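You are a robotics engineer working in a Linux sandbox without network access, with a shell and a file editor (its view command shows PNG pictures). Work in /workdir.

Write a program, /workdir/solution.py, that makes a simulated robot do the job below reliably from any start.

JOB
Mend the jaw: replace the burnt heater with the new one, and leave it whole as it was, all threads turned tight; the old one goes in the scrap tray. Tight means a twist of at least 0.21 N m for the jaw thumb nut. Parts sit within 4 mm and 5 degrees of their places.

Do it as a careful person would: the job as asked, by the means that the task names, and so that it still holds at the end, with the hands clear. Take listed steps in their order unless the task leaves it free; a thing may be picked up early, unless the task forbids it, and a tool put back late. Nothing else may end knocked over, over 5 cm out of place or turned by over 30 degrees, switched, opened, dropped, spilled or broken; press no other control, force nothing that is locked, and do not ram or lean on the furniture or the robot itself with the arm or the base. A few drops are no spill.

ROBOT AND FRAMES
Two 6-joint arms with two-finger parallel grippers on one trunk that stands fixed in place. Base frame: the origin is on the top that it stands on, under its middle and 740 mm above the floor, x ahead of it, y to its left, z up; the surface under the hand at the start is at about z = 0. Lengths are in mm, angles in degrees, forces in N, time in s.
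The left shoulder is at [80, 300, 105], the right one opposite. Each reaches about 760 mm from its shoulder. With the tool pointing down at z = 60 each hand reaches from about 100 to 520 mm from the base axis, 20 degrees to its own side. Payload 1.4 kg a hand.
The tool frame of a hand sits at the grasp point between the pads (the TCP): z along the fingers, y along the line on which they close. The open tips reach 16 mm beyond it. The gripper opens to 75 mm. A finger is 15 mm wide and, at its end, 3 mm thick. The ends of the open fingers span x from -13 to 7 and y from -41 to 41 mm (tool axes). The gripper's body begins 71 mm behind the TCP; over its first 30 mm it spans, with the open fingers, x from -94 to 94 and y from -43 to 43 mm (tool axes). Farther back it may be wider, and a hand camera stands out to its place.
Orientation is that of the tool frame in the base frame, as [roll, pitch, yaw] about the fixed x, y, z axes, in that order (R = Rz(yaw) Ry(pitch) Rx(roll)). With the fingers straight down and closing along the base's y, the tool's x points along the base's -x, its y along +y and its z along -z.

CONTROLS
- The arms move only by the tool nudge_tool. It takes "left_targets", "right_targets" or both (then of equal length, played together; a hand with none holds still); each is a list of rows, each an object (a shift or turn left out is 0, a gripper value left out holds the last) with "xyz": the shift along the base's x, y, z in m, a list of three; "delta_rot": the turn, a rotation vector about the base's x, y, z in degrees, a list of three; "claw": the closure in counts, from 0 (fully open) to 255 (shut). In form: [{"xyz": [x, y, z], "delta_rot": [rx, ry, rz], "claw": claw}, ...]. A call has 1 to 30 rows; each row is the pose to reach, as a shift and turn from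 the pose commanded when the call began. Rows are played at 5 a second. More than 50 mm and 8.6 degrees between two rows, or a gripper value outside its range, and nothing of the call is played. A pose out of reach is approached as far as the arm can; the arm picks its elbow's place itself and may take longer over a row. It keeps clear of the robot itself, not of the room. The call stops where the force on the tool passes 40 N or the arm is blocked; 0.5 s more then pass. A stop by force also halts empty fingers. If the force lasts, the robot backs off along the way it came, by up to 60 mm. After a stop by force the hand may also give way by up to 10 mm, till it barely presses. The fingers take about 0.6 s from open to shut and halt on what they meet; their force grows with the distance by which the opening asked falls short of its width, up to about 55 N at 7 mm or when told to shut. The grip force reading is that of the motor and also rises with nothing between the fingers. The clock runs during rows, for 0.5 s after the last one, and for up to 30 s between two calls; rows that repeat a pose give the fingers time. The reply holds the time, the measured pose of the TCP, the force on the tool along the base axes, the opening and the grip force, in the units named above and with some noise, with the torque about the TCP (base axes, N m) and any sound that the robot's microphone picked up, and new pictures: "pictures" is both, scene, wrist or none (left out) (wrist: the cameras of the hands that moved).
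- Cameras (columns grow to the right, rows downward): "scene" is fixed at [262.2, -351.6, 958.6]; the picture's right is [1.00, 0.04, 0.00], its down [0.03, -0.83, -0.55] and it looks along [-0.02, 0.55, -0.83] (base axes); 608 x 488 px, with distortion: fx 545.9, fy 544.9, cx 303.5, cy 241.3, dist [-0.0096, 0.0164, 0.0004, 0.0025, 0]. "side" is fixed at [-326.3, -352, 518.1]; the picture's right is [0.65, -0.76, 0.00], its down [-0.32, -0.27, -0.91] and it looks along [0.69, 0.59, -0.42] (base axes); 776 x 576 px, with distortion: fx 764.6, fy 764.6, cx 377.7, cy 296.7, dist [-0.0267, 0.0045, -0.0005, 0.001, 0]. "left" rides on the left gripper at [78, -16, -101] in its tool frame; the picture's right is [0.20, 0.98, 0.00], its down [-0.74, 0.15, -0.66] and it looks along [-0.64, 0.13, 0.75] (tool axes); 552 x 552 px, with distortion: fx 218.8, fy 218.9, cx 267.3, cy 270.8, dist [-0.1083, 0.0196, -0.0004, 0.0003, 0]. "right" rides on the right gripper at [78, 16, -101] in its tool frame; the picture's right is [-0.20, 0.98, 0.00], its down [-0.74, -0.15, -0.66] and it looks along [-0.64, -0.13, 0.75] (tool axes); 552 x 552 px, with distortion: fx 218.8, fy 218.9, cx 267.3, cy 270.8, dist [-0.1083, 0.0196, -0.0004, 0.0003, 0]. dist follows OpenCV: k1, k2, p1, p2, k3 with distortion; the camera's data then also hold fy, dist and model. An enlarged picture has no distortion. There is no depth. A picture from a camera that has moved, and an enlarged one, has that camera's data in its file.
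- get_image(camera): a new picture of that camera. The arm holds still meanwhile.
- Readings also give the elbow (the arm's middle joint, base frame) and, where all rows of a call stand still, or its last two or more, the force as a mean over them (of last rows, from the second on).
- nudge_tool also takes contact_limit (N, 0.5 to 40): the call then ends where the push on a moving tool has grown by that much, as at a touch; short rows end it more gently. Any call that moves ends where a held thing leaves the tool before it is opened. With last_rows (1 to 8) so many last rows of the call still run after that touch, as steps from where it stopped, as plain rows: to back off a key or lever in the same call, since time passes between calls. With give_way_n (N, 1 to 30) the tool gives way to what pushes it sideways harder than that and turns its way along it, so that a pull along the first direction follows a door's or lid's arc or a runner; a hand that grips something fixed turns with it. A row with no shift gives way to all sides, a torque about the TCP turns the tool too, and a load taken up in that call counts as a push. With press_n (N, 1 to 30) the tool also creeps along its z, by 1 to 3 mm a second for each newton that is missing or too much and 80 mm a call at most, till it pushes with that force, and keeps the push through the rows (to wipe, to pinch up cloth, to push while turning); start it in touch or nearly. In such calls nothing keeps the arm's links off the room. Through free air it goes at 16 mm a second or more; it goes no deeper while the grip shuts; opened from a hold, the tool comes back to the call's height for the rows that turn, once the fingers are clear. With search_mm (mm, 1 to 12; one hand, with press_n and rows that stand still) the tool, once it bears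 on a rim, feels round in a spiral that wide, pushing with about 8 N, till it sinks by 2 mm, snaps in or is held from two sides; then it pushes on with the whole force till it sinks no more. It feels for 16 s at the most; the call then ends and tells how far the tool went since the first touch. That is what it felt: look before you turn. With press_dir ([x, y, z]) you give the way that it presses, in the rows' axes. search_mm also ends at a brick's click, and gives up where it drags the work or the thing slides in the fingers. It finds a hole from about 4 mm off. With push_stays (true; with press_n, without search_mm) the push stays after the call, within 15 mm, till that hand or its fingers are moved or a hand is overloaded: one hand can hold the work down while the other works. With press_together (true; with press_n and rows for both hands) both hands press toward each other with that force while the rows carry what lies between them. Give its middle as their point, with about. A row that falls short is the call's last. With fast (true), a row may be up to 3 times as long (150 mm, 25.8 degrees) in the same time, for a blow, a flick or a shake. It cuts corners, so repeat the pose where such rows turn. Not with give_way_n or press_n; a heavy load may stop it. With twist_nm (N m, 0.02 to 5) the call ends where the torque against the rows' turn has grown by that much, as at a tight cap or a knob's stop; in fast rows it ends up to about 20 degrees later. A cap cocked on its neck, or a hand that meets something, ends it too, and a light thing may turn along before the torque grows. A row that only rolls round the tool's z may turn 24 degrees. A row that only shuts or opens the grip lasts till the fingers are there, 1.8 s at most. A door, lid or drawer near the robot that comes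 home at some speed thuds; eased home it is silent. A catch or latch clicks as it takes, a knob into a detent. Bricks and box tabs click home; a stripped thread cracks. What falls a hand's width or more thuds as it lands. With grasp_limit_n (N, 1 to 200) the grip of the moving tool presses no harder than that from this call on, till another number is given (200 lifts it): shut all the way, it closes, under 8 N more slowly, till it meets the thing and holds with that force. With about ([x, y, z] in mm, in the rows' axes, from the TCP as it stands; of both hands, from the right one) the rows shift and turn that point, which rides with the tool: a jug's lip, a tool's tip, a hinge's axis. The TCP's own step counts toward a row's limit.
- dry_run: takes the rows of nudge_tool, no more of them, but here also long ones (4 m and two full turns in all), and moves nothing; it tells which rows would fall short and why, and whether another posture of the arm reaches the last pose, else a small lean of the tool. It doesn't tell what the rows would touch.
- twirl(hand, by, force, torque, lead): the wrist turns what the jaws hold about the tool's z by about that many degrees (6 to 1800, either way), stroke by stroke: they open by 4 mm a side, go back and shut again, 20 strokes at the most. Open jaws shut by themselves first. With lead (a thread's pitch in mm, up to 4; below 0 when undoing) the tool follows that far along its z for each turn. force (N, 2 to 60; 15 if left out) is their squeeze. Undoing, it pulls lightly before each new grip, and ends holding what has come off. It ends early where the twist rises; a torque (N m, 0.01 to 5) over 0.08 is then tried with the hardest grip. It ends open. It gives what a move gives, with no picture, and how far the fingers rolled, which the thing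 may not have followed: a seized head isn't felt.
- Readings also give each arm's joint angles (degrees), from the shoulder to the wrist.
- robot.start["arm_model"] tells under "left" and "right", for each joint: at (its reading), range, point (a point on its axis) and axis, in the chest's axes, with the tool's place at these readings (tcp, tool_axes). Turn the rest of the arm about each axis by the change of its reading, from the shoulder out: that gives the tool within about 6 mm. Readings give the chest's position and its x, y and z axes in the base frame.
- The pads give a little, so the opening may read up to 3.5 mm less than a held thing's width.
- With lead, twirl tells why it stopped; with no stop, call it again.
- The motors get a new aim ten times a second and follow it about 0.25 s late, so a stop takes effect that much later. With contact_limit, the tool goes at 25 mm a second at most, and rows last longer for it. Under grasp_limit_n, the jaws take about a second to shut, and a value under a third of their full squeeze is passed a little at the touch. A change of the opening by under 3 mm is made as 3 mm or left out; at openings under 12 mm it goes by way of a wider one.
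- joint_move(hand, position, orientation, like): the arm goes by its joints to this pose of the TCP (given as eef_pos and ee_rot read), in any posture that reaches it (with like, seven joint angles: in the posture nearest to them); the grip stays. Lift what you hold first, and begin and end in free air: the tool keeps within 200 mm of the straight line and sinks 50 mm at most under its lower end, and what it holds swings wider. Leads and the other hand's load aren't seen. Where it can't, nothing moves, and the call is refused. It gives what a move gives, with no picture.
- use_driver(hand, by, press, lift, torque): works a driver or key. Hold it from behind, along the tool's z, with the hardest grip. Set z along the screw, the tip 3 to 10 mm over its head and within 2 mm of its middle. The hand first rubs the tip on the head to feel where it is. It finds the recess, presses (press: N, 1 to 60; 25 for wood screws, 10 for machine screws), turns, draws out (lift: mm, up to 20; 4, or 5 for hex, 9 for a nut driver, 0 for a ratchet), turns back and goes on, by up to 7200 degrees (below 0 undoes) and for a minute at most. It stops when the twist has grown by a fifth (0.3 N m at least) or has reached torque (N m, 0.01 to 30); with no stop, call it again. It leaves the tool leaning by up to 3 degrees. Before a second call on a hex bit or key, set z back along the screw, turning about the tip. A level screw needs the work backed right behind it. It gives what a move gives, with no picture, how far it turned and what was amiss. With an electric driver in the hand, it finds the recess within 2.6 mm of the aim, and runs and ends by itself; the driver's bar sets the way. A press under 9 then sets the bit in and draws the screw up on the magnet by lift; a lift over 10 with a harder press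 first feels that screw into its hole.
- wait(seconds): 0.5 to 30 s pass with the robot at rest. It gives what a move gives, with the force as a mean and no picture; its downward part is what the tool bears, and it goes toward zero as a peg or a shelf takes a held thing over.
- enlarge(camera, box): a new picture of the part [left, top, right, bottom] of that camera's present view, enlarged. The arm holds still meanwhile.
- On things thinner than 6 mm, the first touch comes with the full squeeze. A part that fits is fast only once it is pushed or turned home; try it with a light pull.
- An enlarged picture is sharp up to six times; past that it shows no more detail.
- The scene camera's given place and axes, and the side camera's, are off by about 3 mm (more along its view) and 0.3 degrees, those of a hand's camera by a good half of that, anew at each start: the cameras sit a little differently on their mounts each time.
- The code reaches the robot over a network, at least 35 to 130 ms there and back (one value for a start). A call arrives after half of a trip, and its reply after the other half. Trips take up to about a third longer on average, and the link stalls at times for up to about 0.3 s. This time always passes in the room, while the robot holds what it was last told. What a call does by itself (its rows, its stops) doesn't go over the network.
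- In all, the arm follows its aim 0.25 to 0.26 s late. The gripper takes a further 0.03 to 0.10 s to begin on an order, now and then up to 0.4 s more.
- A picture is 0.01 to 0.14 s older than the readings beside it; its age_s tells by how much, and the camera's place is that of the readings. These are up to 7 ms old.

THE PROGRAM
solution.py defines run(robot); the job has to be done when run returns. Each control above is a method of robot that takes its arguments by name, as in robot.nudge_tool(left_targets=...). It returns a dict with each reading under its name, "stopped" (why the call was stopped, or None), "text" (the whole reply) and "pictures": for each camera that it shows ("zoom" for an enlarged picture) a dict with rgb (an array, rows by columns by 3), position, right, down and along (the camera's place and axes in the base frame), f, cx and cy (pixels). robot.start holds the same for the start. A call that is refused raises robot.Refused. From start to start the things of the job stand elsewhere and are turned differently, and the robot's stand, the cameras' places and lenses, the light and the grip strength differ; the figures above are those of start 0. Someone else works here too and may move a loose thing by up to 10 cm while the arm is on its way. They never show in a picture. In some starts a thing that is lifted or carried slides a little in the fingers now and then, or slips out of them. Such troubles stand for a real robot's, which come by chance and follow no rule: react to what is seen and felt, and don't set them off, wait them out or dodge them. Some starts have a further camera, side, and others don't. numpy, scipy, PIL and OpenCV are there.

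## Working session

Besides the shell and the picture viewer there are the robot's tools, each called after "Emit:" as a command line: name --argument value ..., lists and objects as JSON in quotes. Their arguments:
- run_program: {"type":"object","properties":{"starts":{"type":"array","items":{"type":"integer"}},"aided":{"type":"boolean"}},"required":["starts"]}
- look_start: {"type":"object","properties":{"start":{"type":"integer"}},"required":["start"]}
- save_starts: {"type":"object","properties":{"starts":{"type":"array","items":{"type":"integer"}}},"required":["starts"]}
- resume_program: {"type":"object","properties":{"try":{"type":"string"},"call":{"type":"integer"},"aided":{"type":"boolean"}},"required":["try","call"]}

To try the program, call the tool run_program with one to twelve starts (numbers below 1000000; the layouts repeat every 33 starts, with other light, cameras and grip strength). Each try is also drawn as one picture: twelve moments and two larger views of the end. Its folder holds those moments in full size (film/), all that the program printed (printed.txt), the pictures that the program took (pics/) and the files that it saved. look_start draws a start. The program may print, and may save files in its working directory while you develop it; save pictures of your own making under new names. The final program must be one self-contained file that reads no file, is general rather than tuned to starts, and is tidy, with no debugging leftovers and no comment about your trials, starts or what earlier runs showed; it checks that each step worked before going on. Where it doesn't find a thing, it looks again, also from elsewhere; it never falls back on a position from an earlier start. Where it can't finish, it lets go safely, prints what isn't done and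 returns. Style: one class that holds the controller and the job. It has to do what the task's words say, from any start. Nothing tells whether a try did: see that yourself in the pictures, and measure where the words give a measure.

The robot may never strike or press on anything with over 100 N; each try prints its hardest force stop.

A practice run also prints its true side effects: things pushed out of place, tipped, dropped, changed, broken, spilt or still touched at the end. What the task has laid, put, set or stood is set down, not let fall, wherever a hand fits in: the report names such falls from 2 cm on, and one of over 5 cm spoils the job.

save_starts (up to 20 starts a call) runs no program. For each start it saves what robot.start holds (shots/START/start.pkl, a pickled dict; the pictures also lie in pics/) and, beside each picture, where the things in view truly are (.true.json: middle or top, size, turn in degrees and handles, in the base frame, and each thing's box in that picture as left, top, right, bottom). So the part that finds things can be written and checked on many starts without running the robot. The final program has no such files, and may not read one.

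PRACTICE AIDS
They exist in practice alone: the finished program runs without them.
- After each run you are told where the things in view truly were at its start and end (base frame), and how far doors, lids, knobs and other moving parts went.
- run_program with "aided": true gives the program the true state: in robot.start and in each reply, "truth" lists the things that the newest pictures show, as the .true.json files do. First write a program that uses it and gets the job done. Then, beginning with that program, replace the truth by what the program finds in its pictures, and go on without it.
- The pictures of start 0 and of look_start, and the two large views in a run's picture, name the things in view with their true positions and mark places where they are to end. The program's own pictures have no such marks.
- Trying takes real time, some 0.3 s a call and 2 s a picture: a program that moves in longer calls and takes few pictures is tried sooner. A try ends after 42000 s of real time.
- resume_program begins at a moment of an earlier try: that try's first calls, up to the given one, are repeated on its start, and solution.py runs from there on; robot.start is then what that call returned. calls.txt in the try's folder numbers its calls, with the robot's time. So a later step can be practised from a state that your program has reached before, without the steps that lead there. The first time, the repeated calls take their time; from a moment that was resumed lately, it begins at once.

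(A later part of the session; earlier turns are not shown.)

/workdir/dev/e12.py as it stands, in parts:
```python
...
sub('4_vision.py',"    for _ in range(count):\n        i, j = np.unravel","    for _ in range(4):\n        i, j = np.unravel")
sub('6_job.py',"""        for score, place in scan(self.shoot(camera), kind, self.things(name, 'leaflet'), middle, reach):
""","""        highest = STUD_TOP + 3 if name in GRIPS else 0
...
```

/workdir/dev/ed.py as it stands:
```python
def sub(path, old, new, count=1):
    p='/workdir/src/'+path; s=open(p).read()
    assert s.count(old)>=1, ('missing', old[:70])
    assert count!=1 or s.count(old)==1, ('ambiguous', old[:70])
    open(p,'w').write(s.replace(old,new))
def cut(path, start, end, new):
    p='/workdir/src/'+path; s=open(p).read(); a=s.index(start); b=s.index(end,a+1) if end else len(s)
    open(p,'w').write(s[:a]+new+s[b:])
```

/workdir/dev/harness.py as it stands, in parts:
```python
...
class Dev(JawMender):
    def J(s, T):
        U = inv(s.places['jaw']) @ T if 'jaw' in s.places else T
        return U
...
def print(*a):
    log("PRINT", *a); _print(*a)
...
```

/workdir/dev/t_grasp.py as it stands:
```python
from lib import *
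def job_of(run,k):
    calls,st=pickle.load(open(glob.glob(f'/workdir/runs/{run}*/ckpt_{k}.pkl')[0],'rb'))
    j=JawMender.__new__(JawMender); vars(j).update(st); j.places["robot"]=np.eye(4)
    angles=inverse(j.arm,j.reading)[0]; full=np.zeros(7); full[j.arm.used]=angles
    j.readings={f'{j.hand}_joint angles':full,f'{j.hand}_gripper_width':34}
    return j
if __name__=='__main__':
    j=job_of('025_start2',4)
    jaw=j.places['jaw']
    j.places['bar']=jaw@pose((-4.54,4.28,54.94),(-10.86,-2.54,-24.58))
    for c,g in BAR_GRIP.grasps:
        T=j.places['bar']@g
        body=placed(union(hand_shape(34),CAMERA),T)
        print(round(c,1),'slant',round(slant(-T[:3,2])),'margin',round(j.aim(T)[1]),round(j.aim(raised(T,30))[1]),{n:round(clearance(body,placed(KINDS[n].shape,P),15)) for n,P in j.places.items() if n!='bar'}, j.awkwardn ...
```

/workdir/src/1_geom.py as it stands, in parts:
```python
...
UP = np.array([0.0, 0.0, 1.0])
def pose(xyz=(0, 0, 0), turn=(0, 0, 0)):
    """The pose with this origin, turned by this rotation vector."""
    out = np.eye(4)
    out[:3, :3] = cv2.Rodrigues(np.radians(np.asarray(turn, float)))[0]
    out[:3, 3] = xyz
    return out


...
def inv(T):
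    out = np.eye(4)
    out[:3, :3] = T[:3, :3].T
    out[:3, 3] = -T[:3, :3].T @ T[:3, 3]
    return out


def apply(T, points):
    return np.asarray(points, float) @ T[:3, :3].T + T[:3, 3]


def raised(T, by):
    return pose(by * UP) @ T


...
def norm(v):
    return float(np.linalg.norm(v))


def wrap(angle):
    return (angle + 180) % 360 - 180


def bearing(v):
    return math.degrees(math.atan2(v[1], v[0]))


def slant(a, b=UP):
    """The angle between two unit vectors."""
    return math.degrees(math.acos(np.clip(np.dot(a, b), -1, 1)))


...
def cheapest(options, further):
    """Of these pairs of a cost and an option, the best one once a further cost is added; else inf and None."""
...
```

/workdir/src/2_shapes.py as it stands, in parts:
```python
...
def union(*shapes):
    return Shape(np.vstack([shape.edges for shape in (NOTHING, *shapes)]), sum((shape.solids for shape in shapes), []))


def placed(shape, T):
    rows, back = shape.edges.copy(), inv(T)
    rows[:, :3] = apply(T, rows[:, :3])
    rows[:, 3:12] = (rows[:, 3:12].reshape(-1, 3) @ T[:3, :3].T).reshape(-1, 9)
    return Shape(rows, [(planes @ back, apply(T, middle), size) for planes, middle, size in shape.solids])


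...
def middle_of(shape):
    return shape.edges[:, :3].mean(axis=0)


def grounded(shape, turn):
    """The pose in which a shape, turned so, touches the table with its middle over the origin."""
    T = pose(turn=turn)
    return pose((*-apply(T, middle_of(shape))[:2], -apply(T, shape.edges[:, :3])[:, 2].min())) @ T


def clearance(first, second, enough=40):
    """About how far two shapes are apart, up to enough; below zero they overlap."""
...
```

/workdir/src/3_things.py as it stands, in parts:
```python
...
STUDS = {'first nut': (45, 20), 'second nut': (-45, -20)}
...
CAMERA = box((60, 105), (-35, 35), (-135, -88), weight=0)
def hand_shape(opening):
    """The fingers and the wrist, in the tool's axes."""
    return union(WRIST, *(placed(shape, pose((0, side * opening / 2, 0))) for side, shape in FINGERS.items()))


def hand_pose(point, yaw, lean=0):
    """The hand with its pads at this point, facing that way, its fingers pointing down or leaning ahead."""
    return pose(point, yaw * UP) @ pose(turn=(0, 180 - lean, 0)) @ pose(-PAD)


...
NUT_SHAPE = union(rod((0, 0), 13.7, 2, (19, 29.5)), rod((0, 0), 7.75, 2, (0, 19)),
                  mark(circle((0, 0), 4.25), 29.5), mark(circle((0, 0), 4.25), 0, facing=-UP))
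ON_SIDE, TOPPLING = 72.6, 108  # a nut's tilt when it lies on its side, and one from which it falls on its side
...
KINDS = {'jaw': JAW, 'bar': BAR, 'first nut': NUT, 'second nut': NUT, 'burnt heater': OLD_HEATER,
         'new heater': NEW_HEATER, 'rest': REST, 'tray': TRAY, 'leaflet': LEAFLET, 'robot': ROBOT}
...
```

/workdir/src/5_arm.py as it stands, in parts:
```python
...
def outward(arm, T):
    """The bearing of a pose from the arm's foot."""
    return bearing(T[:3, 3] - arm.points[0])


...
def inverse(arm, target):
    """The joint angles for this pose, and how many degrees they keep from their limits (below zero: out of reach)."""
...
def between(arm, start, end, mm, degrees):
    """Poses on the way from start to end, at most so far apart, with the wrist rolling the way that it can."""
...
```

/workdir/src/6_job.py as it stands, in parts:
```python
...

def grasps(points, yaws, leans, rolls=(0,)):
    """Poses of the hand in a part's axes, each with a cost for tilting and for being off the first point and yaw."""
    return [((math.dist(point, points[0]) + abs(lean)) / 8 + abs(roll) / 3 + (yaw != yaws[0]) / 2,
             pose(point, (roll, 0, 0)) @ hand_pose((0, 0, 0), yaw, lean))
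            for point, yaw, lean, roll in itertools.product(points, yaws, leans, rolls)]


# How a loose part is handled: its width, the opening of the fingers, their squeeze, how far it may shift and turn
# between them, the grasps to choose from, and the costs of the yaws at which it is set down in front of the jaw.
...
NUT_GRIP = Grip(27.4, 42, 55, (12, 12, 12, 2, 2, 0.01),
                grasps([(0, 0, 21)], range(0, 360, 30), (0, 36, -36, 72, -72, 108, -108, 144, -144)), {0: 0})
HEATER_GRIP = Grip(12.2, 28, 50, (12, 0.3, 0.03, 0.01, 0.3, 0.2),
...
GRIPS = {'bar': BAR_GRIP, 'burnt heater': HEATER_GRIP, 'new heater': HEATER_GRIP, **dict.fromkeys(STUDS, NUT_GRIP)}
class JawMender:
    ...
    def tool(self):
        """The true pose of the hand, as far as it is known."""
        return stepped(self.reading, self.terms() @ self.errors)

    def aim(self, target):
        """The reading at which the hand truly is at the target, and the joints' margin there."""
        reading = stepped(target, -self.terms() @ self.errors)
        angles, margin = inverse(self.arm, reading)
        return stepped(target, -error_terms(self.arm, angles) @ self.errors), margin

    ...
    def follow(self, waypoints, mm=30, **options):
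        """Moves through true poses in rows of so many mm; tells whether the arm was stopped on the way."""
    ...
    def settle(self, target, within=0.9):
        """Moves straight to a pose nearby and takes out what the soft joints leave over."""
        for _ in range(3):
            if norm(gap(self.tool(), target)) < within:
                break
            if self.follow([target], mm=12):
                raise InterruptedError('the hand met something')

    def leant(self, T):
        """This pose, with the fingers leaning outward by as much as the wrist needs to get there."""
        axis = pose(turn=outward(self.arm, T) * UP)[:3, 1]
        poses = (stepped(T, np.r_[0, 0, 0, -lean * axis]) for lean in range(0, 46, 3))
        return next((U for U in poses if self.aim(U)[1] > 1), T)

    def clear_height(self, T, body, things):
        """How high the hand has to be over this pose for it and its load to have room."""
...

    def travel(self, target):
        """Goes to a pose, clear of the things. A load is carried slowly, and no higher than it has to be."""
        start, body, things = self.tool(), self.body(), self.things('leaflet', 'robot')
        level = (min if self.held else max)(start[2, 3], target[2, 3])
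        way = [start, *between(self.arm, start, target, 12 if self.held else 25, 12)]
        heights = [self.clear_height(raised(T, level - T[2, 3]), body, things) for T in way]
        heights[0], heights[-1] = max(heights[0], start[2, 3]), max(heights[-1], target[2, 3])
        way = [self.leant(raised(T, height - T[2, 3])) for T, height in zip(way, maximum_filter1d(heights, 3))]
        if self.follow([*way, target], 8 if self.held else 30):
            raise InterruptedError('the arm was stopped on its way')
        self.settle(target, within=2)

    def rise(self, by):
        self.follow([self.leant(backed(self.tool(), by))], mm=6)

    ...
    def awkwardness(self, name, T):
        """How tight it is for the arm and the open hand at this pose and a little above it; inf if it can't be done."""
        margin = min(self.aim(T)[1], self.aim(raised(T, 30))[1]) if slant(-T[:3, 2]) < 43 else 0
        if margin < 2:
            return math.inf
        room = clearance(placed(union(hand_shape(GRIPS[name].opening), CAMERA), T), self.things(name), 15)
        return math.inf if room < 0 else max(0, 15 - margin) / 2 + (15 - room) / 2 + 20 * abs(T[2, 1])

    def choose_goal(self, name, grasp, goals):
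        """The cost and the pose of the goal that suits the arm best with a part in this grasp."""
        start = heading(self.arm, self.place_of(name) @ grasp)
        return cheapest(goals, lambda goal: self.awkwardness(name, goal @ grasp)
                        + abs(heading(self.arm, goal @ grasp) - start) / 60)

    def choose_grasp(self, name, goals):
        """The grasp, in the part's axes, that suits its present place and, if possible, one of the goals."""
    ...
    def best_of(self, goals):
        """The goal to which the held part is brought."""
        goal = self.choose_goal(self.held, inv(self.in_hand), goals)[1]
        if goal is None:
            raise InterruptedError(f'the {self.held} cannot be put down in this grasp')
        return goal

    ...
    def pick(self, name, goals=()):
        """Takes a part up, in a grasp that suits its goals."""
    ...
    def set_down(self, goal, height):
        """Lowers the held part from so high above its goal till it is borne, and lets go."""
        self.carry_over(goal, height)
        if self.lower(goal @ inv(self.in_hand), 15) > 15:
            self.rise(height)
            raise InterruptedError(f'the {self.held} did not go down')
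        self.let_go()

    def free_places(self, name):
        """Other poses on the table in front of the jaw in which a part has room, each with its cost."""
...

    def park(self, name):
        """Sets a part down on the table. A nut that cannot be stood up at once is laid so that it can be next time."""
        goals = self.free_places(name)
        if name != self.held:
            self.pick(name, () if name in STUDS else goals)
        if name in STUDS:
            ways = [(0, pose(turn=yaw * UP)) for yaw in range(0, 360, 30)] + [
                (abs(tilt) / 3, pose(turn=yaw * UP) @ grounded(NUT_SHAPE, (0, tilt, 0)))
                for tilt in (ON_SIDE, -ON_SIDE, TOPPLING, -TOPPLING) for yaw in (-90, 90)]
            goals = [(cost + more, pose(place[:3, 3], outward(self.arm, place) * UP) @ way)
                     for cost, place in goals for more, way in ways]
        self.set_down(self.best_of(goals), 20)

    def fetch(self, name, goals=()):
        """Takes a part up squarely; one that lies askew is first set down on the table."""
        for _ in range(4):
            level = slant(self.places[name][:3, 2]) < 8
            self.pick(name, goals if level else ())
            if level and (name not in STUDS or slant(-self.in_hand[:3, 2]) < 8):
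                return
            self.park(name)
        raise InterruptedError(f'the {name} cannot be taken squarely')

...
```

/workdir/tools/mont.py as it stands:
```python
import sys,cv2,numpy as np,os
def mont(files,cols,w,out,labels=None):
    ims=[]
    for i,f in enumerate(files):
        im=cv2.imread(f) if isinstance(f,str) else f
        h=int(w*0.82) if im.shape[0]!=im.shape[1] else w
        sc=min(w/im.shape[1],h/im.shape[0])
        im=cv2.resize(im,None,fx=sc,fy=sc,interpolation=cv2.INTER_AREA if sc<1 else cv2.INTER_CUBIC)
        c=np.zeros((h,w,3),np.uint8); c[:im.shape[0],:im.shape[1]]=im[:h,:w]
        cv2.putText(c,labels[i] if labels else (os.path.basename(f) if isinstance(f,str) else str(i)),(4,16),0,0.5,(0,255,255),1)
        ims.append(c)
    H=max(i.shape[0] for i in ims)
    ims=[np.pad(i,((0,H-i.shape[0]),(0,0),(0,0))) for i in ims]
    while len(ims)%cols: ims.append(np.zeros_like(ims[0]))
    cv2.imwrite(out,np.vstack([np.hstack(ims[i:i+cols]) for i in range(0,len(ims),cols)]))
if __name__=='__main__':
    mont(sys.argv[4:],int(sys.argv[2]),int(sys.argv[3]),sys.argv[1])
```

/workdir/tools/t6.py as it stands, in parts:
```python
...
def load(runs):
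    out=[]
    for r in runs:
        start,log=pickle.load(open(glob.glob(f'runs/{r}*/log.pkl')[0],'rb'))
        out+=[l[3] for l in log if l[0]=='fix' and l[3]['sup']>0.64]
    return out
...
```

```bash
cd /workdir/dev && cat > e13.py <<'E'
from ed import *
sub('6_job.py',"if self.aim(U)[1] > 1), T)","if self.aim(U)[1] > 4), T)")
cut('6_job.py',"    def travel(self, target):","    def rise(self, by):",'''    def way_to(self, target):
        """A way to a pose that is clear of the things. A load is carried no higher than it has to be."""
        start, body, things = self.tool(), self.body(), self.things('leaflet', 'robot')
        level = (min if self.held else max)(start[2, 3], target[2, 3])
        way = [start, *between(self.arm, start, target, 12 if self.held else 25, 12)]
        heights = [self.clear_height(raised(T, level - T[2, 3]), body, things) for T in way]
        heights[0], heights[-1] = max(heights[0], start[2, 3]), max(heights[-1], target[2, 3])
        return [self.leant(raised(T, height - T[2, 3])) for T, height in zip(way, maximum_filter1d(heights, 3))]

    def travel(self, target):
        """Goes to a pose, slowly with a load. Where the arm falls short of a row, the way is laid anew."""
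        for _ in range(3):
            if not self.follow([*self.way_to(target), target], 8 if self.held else 30):
                return self.settle(target, within=2)
            if self.readings['stopped']:
                break
        raise InterruptedError('the arm was stopped on its way')

''')
E
python3 e13.py
cat > t_nut.py <<'E'
from lib import *
from t_grasp import job_of
import collections
def settle_nut(T):
    """the pose in which a nut released at T comes to rest"""
    tilt=slant(T[:3,2]); mid=apply(T,middle_of(NUT_SHAPE)); yaw=bearing(T[:,2]) if 1<tilt<179 else bearing(T[:,0])
    rest=0 if tilt<20 else 180 if tilt>150 else ON_SIDE
    return pose((*mid[:2],0),yaw*UP)@grounded(NUT_SHAPE,(0,rest,0))
def simulate(j,name,T,verbose=False):
    j.places[name]=T; j.held=None; hist=[]
    for k in range(8):
        level=slant(j.places[name][:3,2])<8
        try: g=j.choose_grasp(name,())
        except InterruptedError: return 'nograsp',hist
        hist.append(round(slant(-g[:3,2])))
        if level and slant(-g[:3,2])<8: return k,hist
        hand=j.places[name]@g
        j.tool=lambda: hand
        j.held,j.in_hand=name,inv(g); j.places.pop(name)
        got=[]; j.set_down=lambda goal,h: got.append(goal)
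        try: j.park(name)
        except InterruptedError: j.held=None; j.places[name]=T; return 'nogoal',hist
        j.held=None; j.places[name]=settle_nut(got[0]); del j.tool
        P=j.places[name]; hist.append((round(slant(got[0][:3,2])),round(wrap(bearing(P[:,2])-outward(j.arm,P))),round(norm((P[:3,3]-j.arm.points[0])[:2])),round(norm((P-hand)[:2,3]))))
    return 'loop',hist
if __name__=='__main__':
    rng=np.random.default_rng(int(sys.argv[1])); tally=collections.Counter(); t0=time.time()
    runs=['027_start27','027_start28','027_start29','027_start30','027_start31','027_start32','027_start33','027_start35','027_start36','027_start37','027_start38','027_start39']
    for run in runs*int(sys.argv[2]):
        j=job_of(run,7); name='first nut'; jaw=j.places['jaw']
        for n in range(4):
            while True:
                x,y=rng.uniform(-220,220),rng.uniform(-220,80); tilt=rng.choice([ON_SIDE,ON_SIDE,ON_SIDE,180,0])
                T=jaw@pose((x,y,0),rng.uniform(0,360)*UP)@grounded(NUT_SHAPE,(0,tilt,0))
                if clearance(placed(NUT_SHAPE,T),j.things(name))>0: break
            t=time.time(); r,h=simulate(j,name,T); tally[r]+=1; vars(j).pop('tool',None)
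            if not isinstance(r,int) or r>2: print(run[4:],f'J({x:.0f},{y:.0f}) tilt {tilt} rel {wrap(bearing(T[:,2])-outward(j.arm,T)):.0f} dist {norm((T[:3,3]-j.arm.points[0])[:2]):.0f} room {clearance(placed(NUT_SHAPE,T),j.things(name)):.0f}',r,h[:9],f'{time.time()-t:.1f}s',flush=True)
    print(tally,time.time()-t0)
E
timeout 550 python3 t_nut.py 1 2
```

```text
start27 J(5,65) tilt 72.6 rel -97 dist 405 room 4 nograsp [] 0.1s
start28 J(-130,-141) tilt 72.6 rel 172 dist 208 room 33 loop [72, (73, 95, 186, 38), 72, (73, 94, 219, 45), 72, (73, 95, 164, 78), 72, (73, 94, 232, 85), 72] 1.7s
start29 J(141,-15) tilt 180.0 rel 16 dist 387 room 5 nograsp [] 0.1s
start29 J(133,-163) tilt 180.0 rel -6 dist 277 room 40 loop [144, (108, 93, 277, 49), 72, (73, 93, 290, 98), 72, (73, 92, 354, 71), 72, (73, 93, 290, 65), 72] 1.5s
start30 J(-154,-75) tilt 72.6 rel 7 dist 343 room 5 loop [108, (73, -93, 296, 82), 72, (73, -93, 334, 96), 72, (73, -93, 277, 57), 72, (73, -93, 341, 67), 72] 1.6s
start31 J(146,-201) tilt 180.0 rel 47 dist 349 room 40 loop [144, (108, 92, 344, 55), 72, (73, 92, 385, 95), 72, (73, 93, 327, 58), 72, (73, 92, 344, 32), 72] 1.6s
start31 J(-141,-101) tilt 72.6 rel 23 dist 170 room 23 loop [72, (73, 96, 154, 101), 72, (73, 95, 157, 19), 72, (73, 95, 163, 46), 72, (73, 95, 157, 85), 72] 1.7s
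start32 J(-113,-143) tilt 72.6 rel -129 dist 301 room 20 loop [72, (73, -92, 364, 79), 72, (73, -93, 338, 94), 72, (73, -93, 280, 57), 72, (73, -92, 345, 67), 72] 1.4s
start32 J(-54,-94) tilt 180.0 rel 102 dist 272 room 8 nogoal [144] 0.3s
start33 J(-172,-159) tilt 72.6 rel -54 dist 339 room 40 loop [72, (73, -92, 414, 74), 72, (73, -92, 350, 72), 72, (73, -93, 291, 59), 72, (73, -92, 350, 67), 72] 1.4s
start33 J(121,17) tilt 180.0 rel 116 dist 271 room 7 3 [144, (108, -95, 177, 124), 72, (73, -95, 161, 41), 36, (0, 64, 166, 50), 0] 0.9s
start35 J(-118,32) tilt 72.6 rel 49 dist 348 room 1 nograsp [] 0.1s
start35 J(-131,76) tilt 180.0 rel 34 dist 403 room 13 nogoal [144] 0.3s
start35 J(62,-106) tilt 180.0 rel 83 dist 270 room 40 5 [144, (108, 93, 246, 75), 72, (73, 93, 308, 73), 72, (73, 92, 371, 72), 72, (73, 93, 335, 93), 36] 1.1s
start36 J(-128,52) tilt 72.6 rel 15 dist 364 room 14 loop [108, (73, 94, 213, 166), 72, (73, 95, 171, 46), 72, (73, 94, 228, 59), 72, (73, 95, 171, 65), 72] 1.5s
start36 J(-56,-77) tilt 180.0 rel -1 dist 251 room 12 loop [144, (108, 93, 280, 162), 72, (73, 93, 292, 98), 72, (73, 92, 356, 71), 72, (73, 93, 292, 65), 72] 1.9s
start37 J(-187,69) tilt 72.6 rel 170 dist 429 room 1 nograsp [] 0.1s
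start37 J(-138,-18) tilt 72.6 rel -51 dist 308 room 4 nograsp [] 0.0s
start39 J(-104,-134) tilt 180.0 rel 128 dist 215 room 18 loop [144, (108, -93, 287, 85), 72, (73, -93, 254, 94), 72, (73, -93, 318, 67), 72, (73, -93, 254, 69), 72] 1.6s
start39 J(-211,-195) tilt 72.6 rel -89 dist 280 room 40 loop [72, (73, -94, 226, 56), 72, (73, -93, 290, 68), 72, (73, -94, 226, 68), 72, (73, -93, 290, 68), 72] 1.4s
start39 J(-179,69) tilt 180.0 rel -3 dist 418 room 10 loop [144, (108, -93, 287, 191), 72, (73, -93, 254, 94), 72, (73, -93, 318, 67), 72, (73, -93, 254, 69), 72] 1.9s
start27 J(-162,-104) tilt 180.0 rel 14 dist 234 room 4 nogoal [144] 0.3s
start27 J(165,-94) tilt 180.0 rel -69 dist 345 room 36 loop [144, (108, 94, 227, 124), 72, (73, 93, 291, 72), 72, (73, 92, 354, 71), 72, (73, 93, 291, 64), 72] 1.5s
start28 J(-209,-200) tilt 180.0 rel -143 dist 172 room 40 loop [144, (108, 95, 175, 79), 72, (73, 94, 232, 58), 72, (73, 95, 175, 66), 72, (73, 94, 232, 58), 72] 1.7s
start28 J(64,64) tilt 72.6 rel -156 dist 442 room 2 nograsp [] 0.1s
start28 J(-191,-170) tilt 72.6 rel -21 dist 172 room 40 loop [72, (73, -94, 239, 62), 72, (73, -95, 181, 64), 72, (73, -94, 239, 60), 72, (73, -95, 181, 64), 72] 1.4s
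start29 J(53,-145) tilt 72.6 rel 97 dist 231 room 40 loop [72, (73, 93, 298, 83), 72, (73, 93, 315, 97), 72, (73, 92, 380, 70), 72, (73, 93, 315, 66), 72] 1.3s
start29 J(-197,-157) tilt 72.6 rel -77 dist 193 room 40 loop [72, (73, -94, 193, 31), 72, (73, -95, 179, 98), 72, (73, -94, 236, 59), 72, (73, -95, 179, 65), 72] 1.3s
start30 J(213,-219) tilt 72.6 rel -22 dist 77 room 23 4 [72, (73, 95, 190, 97), 72, (73, 95, 167, 41), 72, (73, 95, 164, 40), 36, (0, 29, 194, 33), 0] 1.4s
start30 J(62,-206) tilt 72.6 rel -121 dist 114 room 39 3 [108, (73, -95, 171, 88), 72, (73, -95, 189, 24), 36, (0, 58, 166, 56), 0] 0.6s
start31 J(108,-182) tilt 180.0 rel -78 dist 318 room 40 3 [144, (108, -92, 385, 69), 36, (0, 34, 443, 59), 36, (0, 32, 385, 57), 0] 1.4s
start31 J(-113,-72) tilt 72.6 rel 108 dist 225 room 4 loop [72, (73, 95, 157, 77), 72, (73, 95, 163, 46), 72, (73, 95, 157, 85), 72, (73, 95, 163, 46), 72] 1.4s
start32 J(-143,-74) tilt 72.6 rel -10 dist 338 room 10 loop [108, (73, -92, 364, 69), 72, (73, -93, 338, 94), 72, (73, -93, 280, 57), 72, (73, -92, 345, 67), 72] 1.4s
start32 J(-32,-183) tilt 72.6 rel -166 dist 215 room 40 loop [72, (73, -93, 289, 99), 72, (73, -92, 354, 68), 72, (73, -93, 289, 68), 72, (73, -92, 354, 68), 72] 1.3s
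start33 J(137,74) tilt 72.6 rel -25 dist 311 room 22 nograsp [] 0.0s
start33 J(-10,-104) tilt 72.6 rel -53 dist 218 room 39 loop [72, (73, -93, 269, 117), 72, (73, -93, 333, 67), 72, (73, -93, 269, 69), 72, (73, -93, 333, 67), 72] 1.2s
start33 J(138,-80) tilt 72.6 rel -1 dist 157 room 24 3 [72, (73, 95, 167, 89), 72, (73, 95, 161, 40), 36, (0, 19, 154, 55), 0] 0.7s
start35 J(-94,64) tilt 180.0 rel 143 dist 389 room 5 nograsp [] 0.1s
start36 J(-84,-66) tilt 72.6 rel 6 dist 245 room 4 loop [108, (73, -94, 213, 72), 72, (73, -95, 183, 97), 72, (73, -94, 237, 77), 72, (73, -95, 180, 65), 72] 1.5s
start36 J(-35,-78) tilt 72.6 rel -150 dist 267 room 6 loop [72, (73, -94, 238, 98), 72, (73, -94, 205, 97), 72, (73, -94, 219, 22), 72, (73, -95, 163, 55), 72] 1.7s
start37 J(-93,69) tilt 72.6 rel 162 dist 408 room 6 nograsp [] 0.0s
start38 J(172,-94) tilt 72.6 rel 71 dist 406 room 28 loop [72, (73, 92, 364, 92), 72, (73, 93, 300, 70), 72, (73, 93, 317, 32), 72, (73, 92, 382, 69), 72] 1.3s
start38 J(-211,-133) tilt 180.0 rel -88 dist 141 room 40 loop [144, (108, 96, 154, 133), 72, (73, 96, 155, 19), 72, (73, 95, 161, 46), 72, (73, 95, 165, 41), 72] 1.6s
start38 J(-147,-127) tilt 180.0 rel 120 dist 155 room 40 3 [144, (108, -95, 160, 73), 72, (73, -96, 155, 74), 36, (0, 0, 153, 29), 0] 0.7s
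start39 J(-209,-170) tilt 180.0 rel 111 dist 287 room 40 loop [144, (108, -93, 287, 52), 72, (73, -93, 254, 94), 72, (73, -93, 318, 67), 72, (73, -93, 254, 69), 72] 1.5s
Counter({'loop': 26, 1: 22, 0: 19, 2: 10, 'nograsp': 9, 3: 5, 'nogoal': 3, 5: 1, 4: 1}) 69.28313398361206
```

```bash
cd /workdir/dev && cat > t_feas.py <<'E'
from lib import *
from t_grasp import job_of
j=job_of('027_start28',7); print(j.hand,j.arm.limits.T,j.arm.points[0])
for lean in (36,24,-24,-36):
    print('lean',lean,'   yaw',*[f'{y:4d}' for y in range(-150,151,15)])
    for d in (150,190,230,270,310,350,390,430):
        p=j.arm.points[0]*(1,1,0)+(d*math.cos(0.5),d*math.sin(0.5),15)
        m=[min(inverse(j.arm,T)[1],inverse(j.arm,raised(T,30))[1]) for T in (hand_pose(p,math.degrees(0.5)+y,lean) for y in range(-150,151,15))]
        print(f'{d:14d}',*[f'{x:4.0f}' if x>=0 else '   .' for x in m])
E
python3 t_feas.py
```

```text
right [[-148.  -88.   28.  -88.    2. -118.]
 [ 173.  118.  175.   88.  178.  118.]] [  60.1 -299.9   64.2]
lean 36    yaw -150 -135 -120 -105  -90  -75  -60  -45  -30  -15    0   15   30   45   60   75   90  105  120  135  150
           150    .    .    .    .    .   14   23   19   15   13   12   13   15   19   23   14    .    .    .    .    .
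           190    .    .    .    .    4   21   28   23   18   16   15   16   18   23   28   21    4    .    .    .    .
           230    .    .    .    .    8   25   34   28   23   20   19   20   23   28   34   25    8    .    .    .    .
           270    .    .    .    .   11   29   41   35   30   27   26   27   30   35   41   29   11    .    .    .    .
           310    .    .    .    .   13   31   44   42   37   34   33   34   37   42   44   31   13    .    .    .    .
           350    .    .    .    .   15   31   44   51   46   42   41   42   46   51   44   31   15    .    .    .    .
           390    .    .    .    .   15   29   43   54   55   52   50   52   55   54   43   29   15    .    .    .    .
           430    .    .    .    .   10   25   40   52   61   62   60   62   61   52   40   25   10    .    .    .    .
lean 24    yaw -150 -135 -120 -105  -90  -75  -60  -45  -30  -15    0   15   30   45   60   75   90  105  120  135  150
           150    .    .    .    0   15   22   25   23   21   20   20   20   21   23   25   22   15    0    .    .    .
           190    .    .    .    2   18   28   31   28   26   25   24   25   26   28   31   28   18    2    .    .    .
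           230    .    .    .    4   20   31   37   35   32   31   30   31   32   35   37   31   20    4    .    .    .
           270    .    .    .    5   21   32   39   42   40   38   38   38   40   42   39   32   21    5    .    .    .
           310    .    .    .    6   22   32   39   45   48   47   46   47   48   45   39   32   22    6    .    .    .
           350    .    .    .    6   22   30   38   44   49   52   54   52   49   44   38   30   22    6    .    .    .
           390    .    .    .    7   19   27   36   42   48   51   52   51   48   42   36   27   19    7    .    .    .
           430    .    .    .    5   14   23   32   39   44   48   49   48   44   39   32   23   14    5    .    .    .
lean -24    yaw -150 -135 -120 -105  -90  -75  -60  -45  -30  -15    0   15   30   45   60   75   90  105  120  135  150
           150   11   16   21   23   22   20   18   16   15   14   14   14   15   16   18   20   22   23   21   16   11
           190    .   17   26   28   25   21   18   15   13   12   12   12   13   15   18   21   25   28   26   17    .
           230    .    9   27   31   26   21   17   13   10    9    8    9   10   13   17   21   26   31   27    9    .
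           270    .    4   22   33   26   20   15   10    6    4    3    4    6   10   15   20   26   33   22    4    .
           310    .    .   18   33   25   18   11    5    1    .    .    .    1    5   11   18   25   33   18    .    .
           350    .    .   15   32   23   14    6    .    .    .    .    .    .    .    6   14   23   32   15    .    .
           390    .    .   13   29   19    8    .    .    .    .    .    .    .    .    .    8   19   29   13    .    .
           430    .    .   11   26   13    .    .    .    .    .    .    .    .    .    .    .   13   26   11    .    .
lean -36    yaw -150 -135 -120 -105  -90  -75  -60  -45  -30  -15    0   15   30   45   60   75   90  105  120  135  150
           150    7   14   21   23   20   16   13   11    9    7    7    7    9   11   13   16   20   23   21   14    7
           190    8   16   25   27   22   17   12    8    5    4    3    4    5    8   12   17   22   27   25   16    8
           230    .   18   30   31   23   16   10    5    1    .    .    .    1    5   10   16   23   30   30   18    .
           270    .    9   29   33   23   14    6    0    .    .    .    .    .    0    6   14   23   33   29    9    .
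           310    .    4   24   33   21   11    2    .    .    .    .    .    .    .    2   11   21   33   24    4    .
           350    .    .   20   33   19    6    .    .    .    .    .    .    .    .    .    6   19   33   20    .    .
           390    .    .   16   31   15    0    .    .    .    .    .    .    .    .    .    0   15   31   16    .    .
           430    .    .   14   28    9    .    .    .    .    .    .    .    .    .    .    .    9   28   14    .    .
```

```bash
cd /workdir/dev && cat > t_n2.py <<'E'
from t_nut import *
j=job_of('027_start39',7); name='first nut'; jaw=j.places['jaw']
print({n:apply(inv(jaw),P[:3,3]).round() for n,P in j.places.items()}, apply(inv(jaw),j.arm.points[0]))
for x,y,rel in ((-211,-195,-89),(-150,-150,93),(100,-150,93),(100,-150,180)):
    p=apply(jaw,(x,y,0)); T=pose(p,(bearing(p-j.arm.points[0])+rel)*UP)@grounded(NUT_SHAPE,(0,ON_SIDE,0)); j.places[name]=T; print(x,y,rel)
    for c,g in NUT_GRIP.grasps:
        H=T@g
        if abs(H[2,1])<0.1 and slant(-H[:3,2])<43:
            body=placed(union(hand_shape(42),CAMERA),H)
            print('  cost',round(c,1),'lean',round(slant(-g[:3,2])),'slant',round(slant(-H[:3,2])),'margin',round(j.aim(H)[1]),round(j.aim(raised(H,30))[1]),{n:round(clearance(body,placed(KINDS[n].shape,P),15)) for n,P in j.places.items() if n!=name and clearance(body,placed(KINDS[n].shape,P),15)<15}, j.awkwardness(name,H))
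E
python3 t_n2.py
```

```text
{'jaw': array([0., 0., 0.]), 'leaflet': array([  0., 168.,   0.]), 'rest': array([229., -17.,   3.]), 'tray': array([-266.,  -13.,   -6.]), 'first nut': array([  91., -116.,   -0.]), 'second nut': array([-89., -90.,   0.]), 'burnt heater': array([-285.,  -20.,    5.]), 'new heater': array([ 1.,  0., 49.]), 'bar': array([ 0.,  0., 50.]), 'robot': array([ 313., -105.,    0.])} [  58.38 -274.98   64.1 ]
-211 -195 -89
  cost 4.5 lean 36 slant 37 margin 23 17 {'tray': -7} inf
  cost 9.0 lean 72 slant 1 margin 31 24 {} 0.0
  cost 13.5 lean 108 slant 35 margin 16 16 {} 0.0
  cost 5.0 lean 36 slant 37 margin 7 7 {'tray': 0} 11.263682028219703
  cost 9.5 lean 72 slant 1 margin 31 24 {} 2.337214727869554e-15
  cost 14.0 lean 108 slant 35 margin 27 20 {} 2.337214727869555e-15
-150 -150 93
  cost 4.5 lean 36 slant 37 margin 26 20 {} 0.0
  cost 9.0 lean 72 slant 1 margin 31 24 {} 0.0
  cost 13.5 lean 108 slant 35 margin 7 7 {'jaw': -6, 'bar': -11} inf
  cost 5.0 lean 36 slant 37 margin 13 12 {} 1.2502678950952866
  cost 9.5 lean 72 slant 1 margin 31 24 {} 2.337214727869554e-15
  cost 14.0 lean 108 slant 35 margin 24 18 {'jaw': -8, 'tray': 7, 'second nut': -6, 'new heater': 12, 'bar': -16} inf
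100 -150 93
  cost 4.5 lean 36 slant 37 margin 24 16 {} 0.0
  cost 9.0 lean 72 slant 1 margin 26 18 {} 0.0
  cost 13.5 lean 108 slant 35 margin 2 2 {} inf
  cost 5.0 lean 36 slant 37 margin -6 -6 {} inf
  cost 9.5 lean 72 slant 1 margin 26 18 {} 2.337214727869554e-15
  cost 14.0 lean 108 slant 35 margin 25 16 {'robot': 3} 5.9521281380518465
100 -150 180
  cost 4.5 lean 36 slant 37 margin -46 -45 {'robot': -33} inf
  cost 9.0 lean 72 slant 1 margin -66 -66 {'robot': -19} inf
  cost 13.5 lean 108 slant 35 margin -66 -66 {'rest': 5, 'new heater': 5} inf
  cost 5.0 lean 36 slant 37 margin 14 21 {'robot': -39} inf
  cost 9.5 lean 72 slant 1 margin 30 22 {'robot': -28} inf
  cost 14.0 lean 108 slant 35 margin 13 6 {'jaw': 5, 'rest': 7, 'new heater': -5, 'bar': 9} inf
```

```bash
cd /workdir/dev && cat > e14.py <<'E'
from ed import *
cut('6_job.py',"def grasps(points","# How a loose part",'''def grasps(points, yaws, leans, rolls=(0,), per_lean=1 / 8):
    """Poses of the hand in a part's axes, each with a cost for tilting and for being off the first point and yaw."""
    return [(math.dist(point, points[0]) / 8 + abs(lean) * per_lean + abs(roll) / 3 + (yaw != yaws[0]) / 2,
             pose(point, (roll, 0, 0)) @ hand_pose((0, 0, 0), yaw, lean))
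            for point, yaw, lean, roll in itertools.product(points, yaws, leans, rolls)]


''')
sub('6_job.py',"""                grasps([(0, 0, 21)], range(0, 360, 30), (0, 36, -36, 72, -72, 108, -108, 144, -144)), {0: 0})""",
"""                grasps([(0, 0, 21)], range(0, 360, 30), range(-144, 181, 36), per_lean=0.5), {0: 0})""")
sub('6_job.py',"""        room = clearance(placed(union(hand_shape(GRIPS[name].opening), CAMERA), T), self.things(name), 15)
        return math.inf if room < 0 else max(0, 15 - margin) / 2 + (15 - room) / 2 + 20 * abs(T[2, 1])
""","""        hand = placed(union(hand_shape(GRIPS[name].opening), CAMERA), T)
        room = clearance(hand, self.things(name), 15)
        if room < 0 or hand.edges[:, 2].min() < -3:
            return math.inf
        return max(0, 15 - margin) / 2 + (15 - room) / 2 + 20 * abs(T[2, 1])
""")
cut('6_job.py',"    def park(self, name):","    def fetch(self",'''    def nut_goal(self, name, places):
        """How the held nut is set down: upright if it can be, else so that it can be taken more squarely next time."""
        def cost_of(option):
            goal, lying, least = option
            cost = self.choose_goal(name, inv(self.in_hand), [(0, goal)])[0]
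            return cost < math.inf and cost - least + cheapest(
                NUT_GRIP.grasps, lambda grasp: self.awkwardness(name, lying @ grasp))[0] or math.inf

        options = []
        for tilt, final, least in ((0, 0, 0), (ON_SIDE, ON_SIDE, 18), (TOPPLING, ON_SIDE, 18), (180, 180, 72)):
            for sign in {tilt % 180 > 0 and -1 or 1, 1}:
                way, lying = (grounded(NUT_SHAPE, (0, sign * angle, 0)) for angle in (tilt, final))
                for (cost, place), yaw in itertools.product(places, range(0, 360, 30)):
                    spot = pose(place[:3, 3], (outward(self.arm, place) + yaw) * UP)
                    options.append((cost + least + abs(tilt - final) / 6, (spot @ way, spot @ lying, least)))
        option = cheapest(options, cost_of)[1]
        return [(0, option[0])] if option else []

    def park(self, name):
        """Sets a part down on the table."""
        goals = self.free_places(name)
        if name != self.held:
            self.pick(name, () if name in STUDS else goals)
        self.set_down(self.best_of(self.nut_goal(name, goals) if name in STUDS else goals), 20)

''')
E
python3 e14.py; sed -i 's/j.held,j.in_hand=name,inv(g)/j.held,j.in_hand=name,centred(inv(g))/' t_nut.py;  timeout 550 python3 t_nut.py 1 2
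```

```text
start27 J(5,65) tilt 72.6 rel -97 dist 405 room 4 nograsp [] 0.1s
start29 J(141,-15) tilt 180.0 rel 16 dist 387 room 5 3 [180, (180, 150, 316, 78), 144, (108, -93, 304, 97), 36, (0, 23, 358, 56), 0] 4.2s
start35 J(-118,32) tilt 72.6 rel 49 dist 348 room 1 nograsp [] 0.0s
start37 J(-187,69) tilt 72.6 rel 170 dist 429 room 1 nograsp [] 0.1s
start37 J(-138,-18) tilt 72.6 rel -51 dist 308 room 4 nograsp [] 0.0s
start28 J(64,64) tilt 72.6 rel -156 dist 442 room 2 nograsp [] 0.1s
start33 J(137,74) tilt 72.6 rel -25 dist 311 room 22 nograsp [] 0.0s
start35 J(-94,64) tilt 180.0 rel 143 dist 389 room 5 nograsp [] 0.2s
start37 J(-93,69) tilt 72.6 rel 162 dist 408 room 6 nograsp [] 0.1s
Counter({2: 44, 1: 24, 0: 19, 'nograsp': 8, 3: 1}) 202.45517778396606
```

```bash
cd /workdir/dev && cat > t_n3.py <<'E'
from t_nut import *
rng=np.random.default_rng(3); name='first nut'
base=NUT_GRIP.grasps
rolled=grasps([(0,0,21)],(15,-15,165,195),(36,-36,72,-72,108,-108),per_lean=0.5)
ends=[(50+abs(lean)/8,pose((0,0,14.75),(0,0,spin))@pose(turn=(0,-ON_SIDE,0))@hand_pose((0,0,-1),yaw,lean)) for spin in (0,180) for yaw in (90,-90) for lean in (0,20,-20)]
runs=['027_start27','027_start28','027_start29','027_start30','027_start31','027_start32','027_start33','027_start35','027_start36','027_start37','027_start38','027_start39']
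tally=collections.Counter()
for run in runs:
    j=job_of(run,7); jaw=j.places['jaw']; things=j.things(name)
    for n in range(60):
        while True:
            x,y=rng.normal(0,90),rng.normal(-40,70); tilt=rng.choice([ON_SIDE]*6+[180,0])
            T=jaw@pose((x,y,0),rng.uniform(0,360)*UP)@grounded(NUT_SHAPE,(0,tilt,0))
            room=clearance(placed(NUT_SHAPE,T),things)
            if room>0: break
        ok=lambda G: cheapest(G,lambda g:j.awkwardness(name,T@g))[1] is not None
        r='base' if ok(base) else ('R' if ok(rolled) else '')+('E' if ok(ends) else '')
        tally[r]+=1
        if r=='': print(run[4:],f'J({x:.0f},{y:.0f}) tilt {tilt} yaw {bearing((inv(jaw)@T)[:,2]):.0f} room {room:.0f} leaflet {(inv(jaw)@j.places["leaflet"])[1,3]:.0f} foot',apply(inv(jaw),j.arm.points[0])[:2].round())
print(tally)
E
timeout 550 python3 t_n3.py
```

```text
start27 J(-55,71) tilt 180.0 yaw 31 room 3 leaflet 88 foot [ -91. -327.]
start27 J(-106,68) tilt 72.6 yaw 26 room 5 leaflet 88 foot [ -91. -327.]
start27 J(-70,65) tilt 72.6 yaw 134 room 4 leaflet 88 foot [ -91. -327.]
start28 J(-48,67) tilt 180.0 yaw -50 room 8 leaflet 112 foot [ -99. -332.]
start28 J(6,74) tilt 72.6 yaw 144 room 12 leaflet 112 foot [ -99. -332.]
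start28 J(-48,75) tilt 72.6 yaw -28 room 12 leaflet 112 foot [ -99. -332.]
start29 J(-269,-83) tilt 72.6 yaw 17 room 1 leaflet 144 foot [ -92. -324.]
start30 J(-247,67) tilt 72.6 yaw 47 room 6 leaflet 172 foot [ 142. -277.]
start31 J(-68,80) tilt 0.0 yaw 0 room 0 leaflet 88 foot [-195. -277.]
start31 J(-91,71) tilt 72.6 yaw 119 room 0 leaflet 88 foot [-195. -277.]
start32 J(-17,99) tilt 72.6 yaw -61 room 2 leaflet 116 foot [ 146. -277.]
start32 J(-156,16) tilt 72.6 yaw 64 room 1 leaflet 116 foot [ 146. -277.]
start32 J(-94,61) tilt 72.6 yaw 89 room 1 leaflet 116 foot [ 146. -277.]
start32 J(36,107) tilt 72.6 yaw -172 room 0 leaflet 116 foot [ 146. -277.]
start33 J(-27,107) tilt 72.6 yaw 93 room 4 leaflet 128 foot [ 165. -250.]
start33 J(-3,-56) tilt 72.6 yaw -167 room 0 leaflet 128 foot [ 165. -250.]
start33 J(2,67) tilt 180.0 yaw -170 room 8 leaflet 128 foot [ 165. -250.]
start33 J(44,61) tilt 72.6 yaw 26 room 2 leaflet 128 foot [ 165. -250.]
start35 J(51,82) tilt 72.6 yaw -147 room 9 leaflet 104 foot [ -96. -325.]
start35 J(25,69) tilt 72.6 yaw 127 room 7 leaflet 104 foot [ -96. -325.]
start35 J(11,86) tilt 72.6 yaw -137 room 5 leaflet 104 foot [ -96. -325.]
start35 J(62,62) tilt 180.0 yaw -30 room 3 leaflet 104 foot [ -96. -325.]
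start36 J(35,66) tilt 72.6 yaw -42 room 3 leaflet 108 foot [ -93. -326.]
start36 J(84,64) tilt 72.6 yaw -146 room 2 leaflet 108 foot [ -93. -326.]
start37 J(-59,56) tilt 0.0 yaw 0 room 3 leaflet 104 foot [ -50. -323.]
start37 J(-18,70) tilt 72.6 yaw -130 room 6 leaflet 104 foot [ -50. -323.]
start37 J(39,69) tilt 0.0 yaw 0 room 12 leaflet 104 foot [ -50. -323.]
start37 J(-154,87) tilt 72.6 yaw 13 room 5 leaflet 104 foot [ -50. -323.]
start38 J(-35,68) tilt 72.6 yaw 131 room 6 leaflet 104 foot [-197. -274.]
start38 J(16,68) tilt 72.6 yaw 126 room 6 leaflet 104 foot [-197. -274.]
start38 J(39,67) tilt 72.6 yaw 24 room 9 leaflet 104 foot [-197. -274.]
start38 J(-96,-65) tilt 72.6 yaw 63 room 1 leaflet 104 foot [-197. -274.]
start38 J(-130,78) tilt 72.6 yaw -63 room 11 leaflet 104 foot [-197. -274.]
Counter({'base': 638, '': 33, 'E': 31, 'RE': 9, 'R': 9})
```

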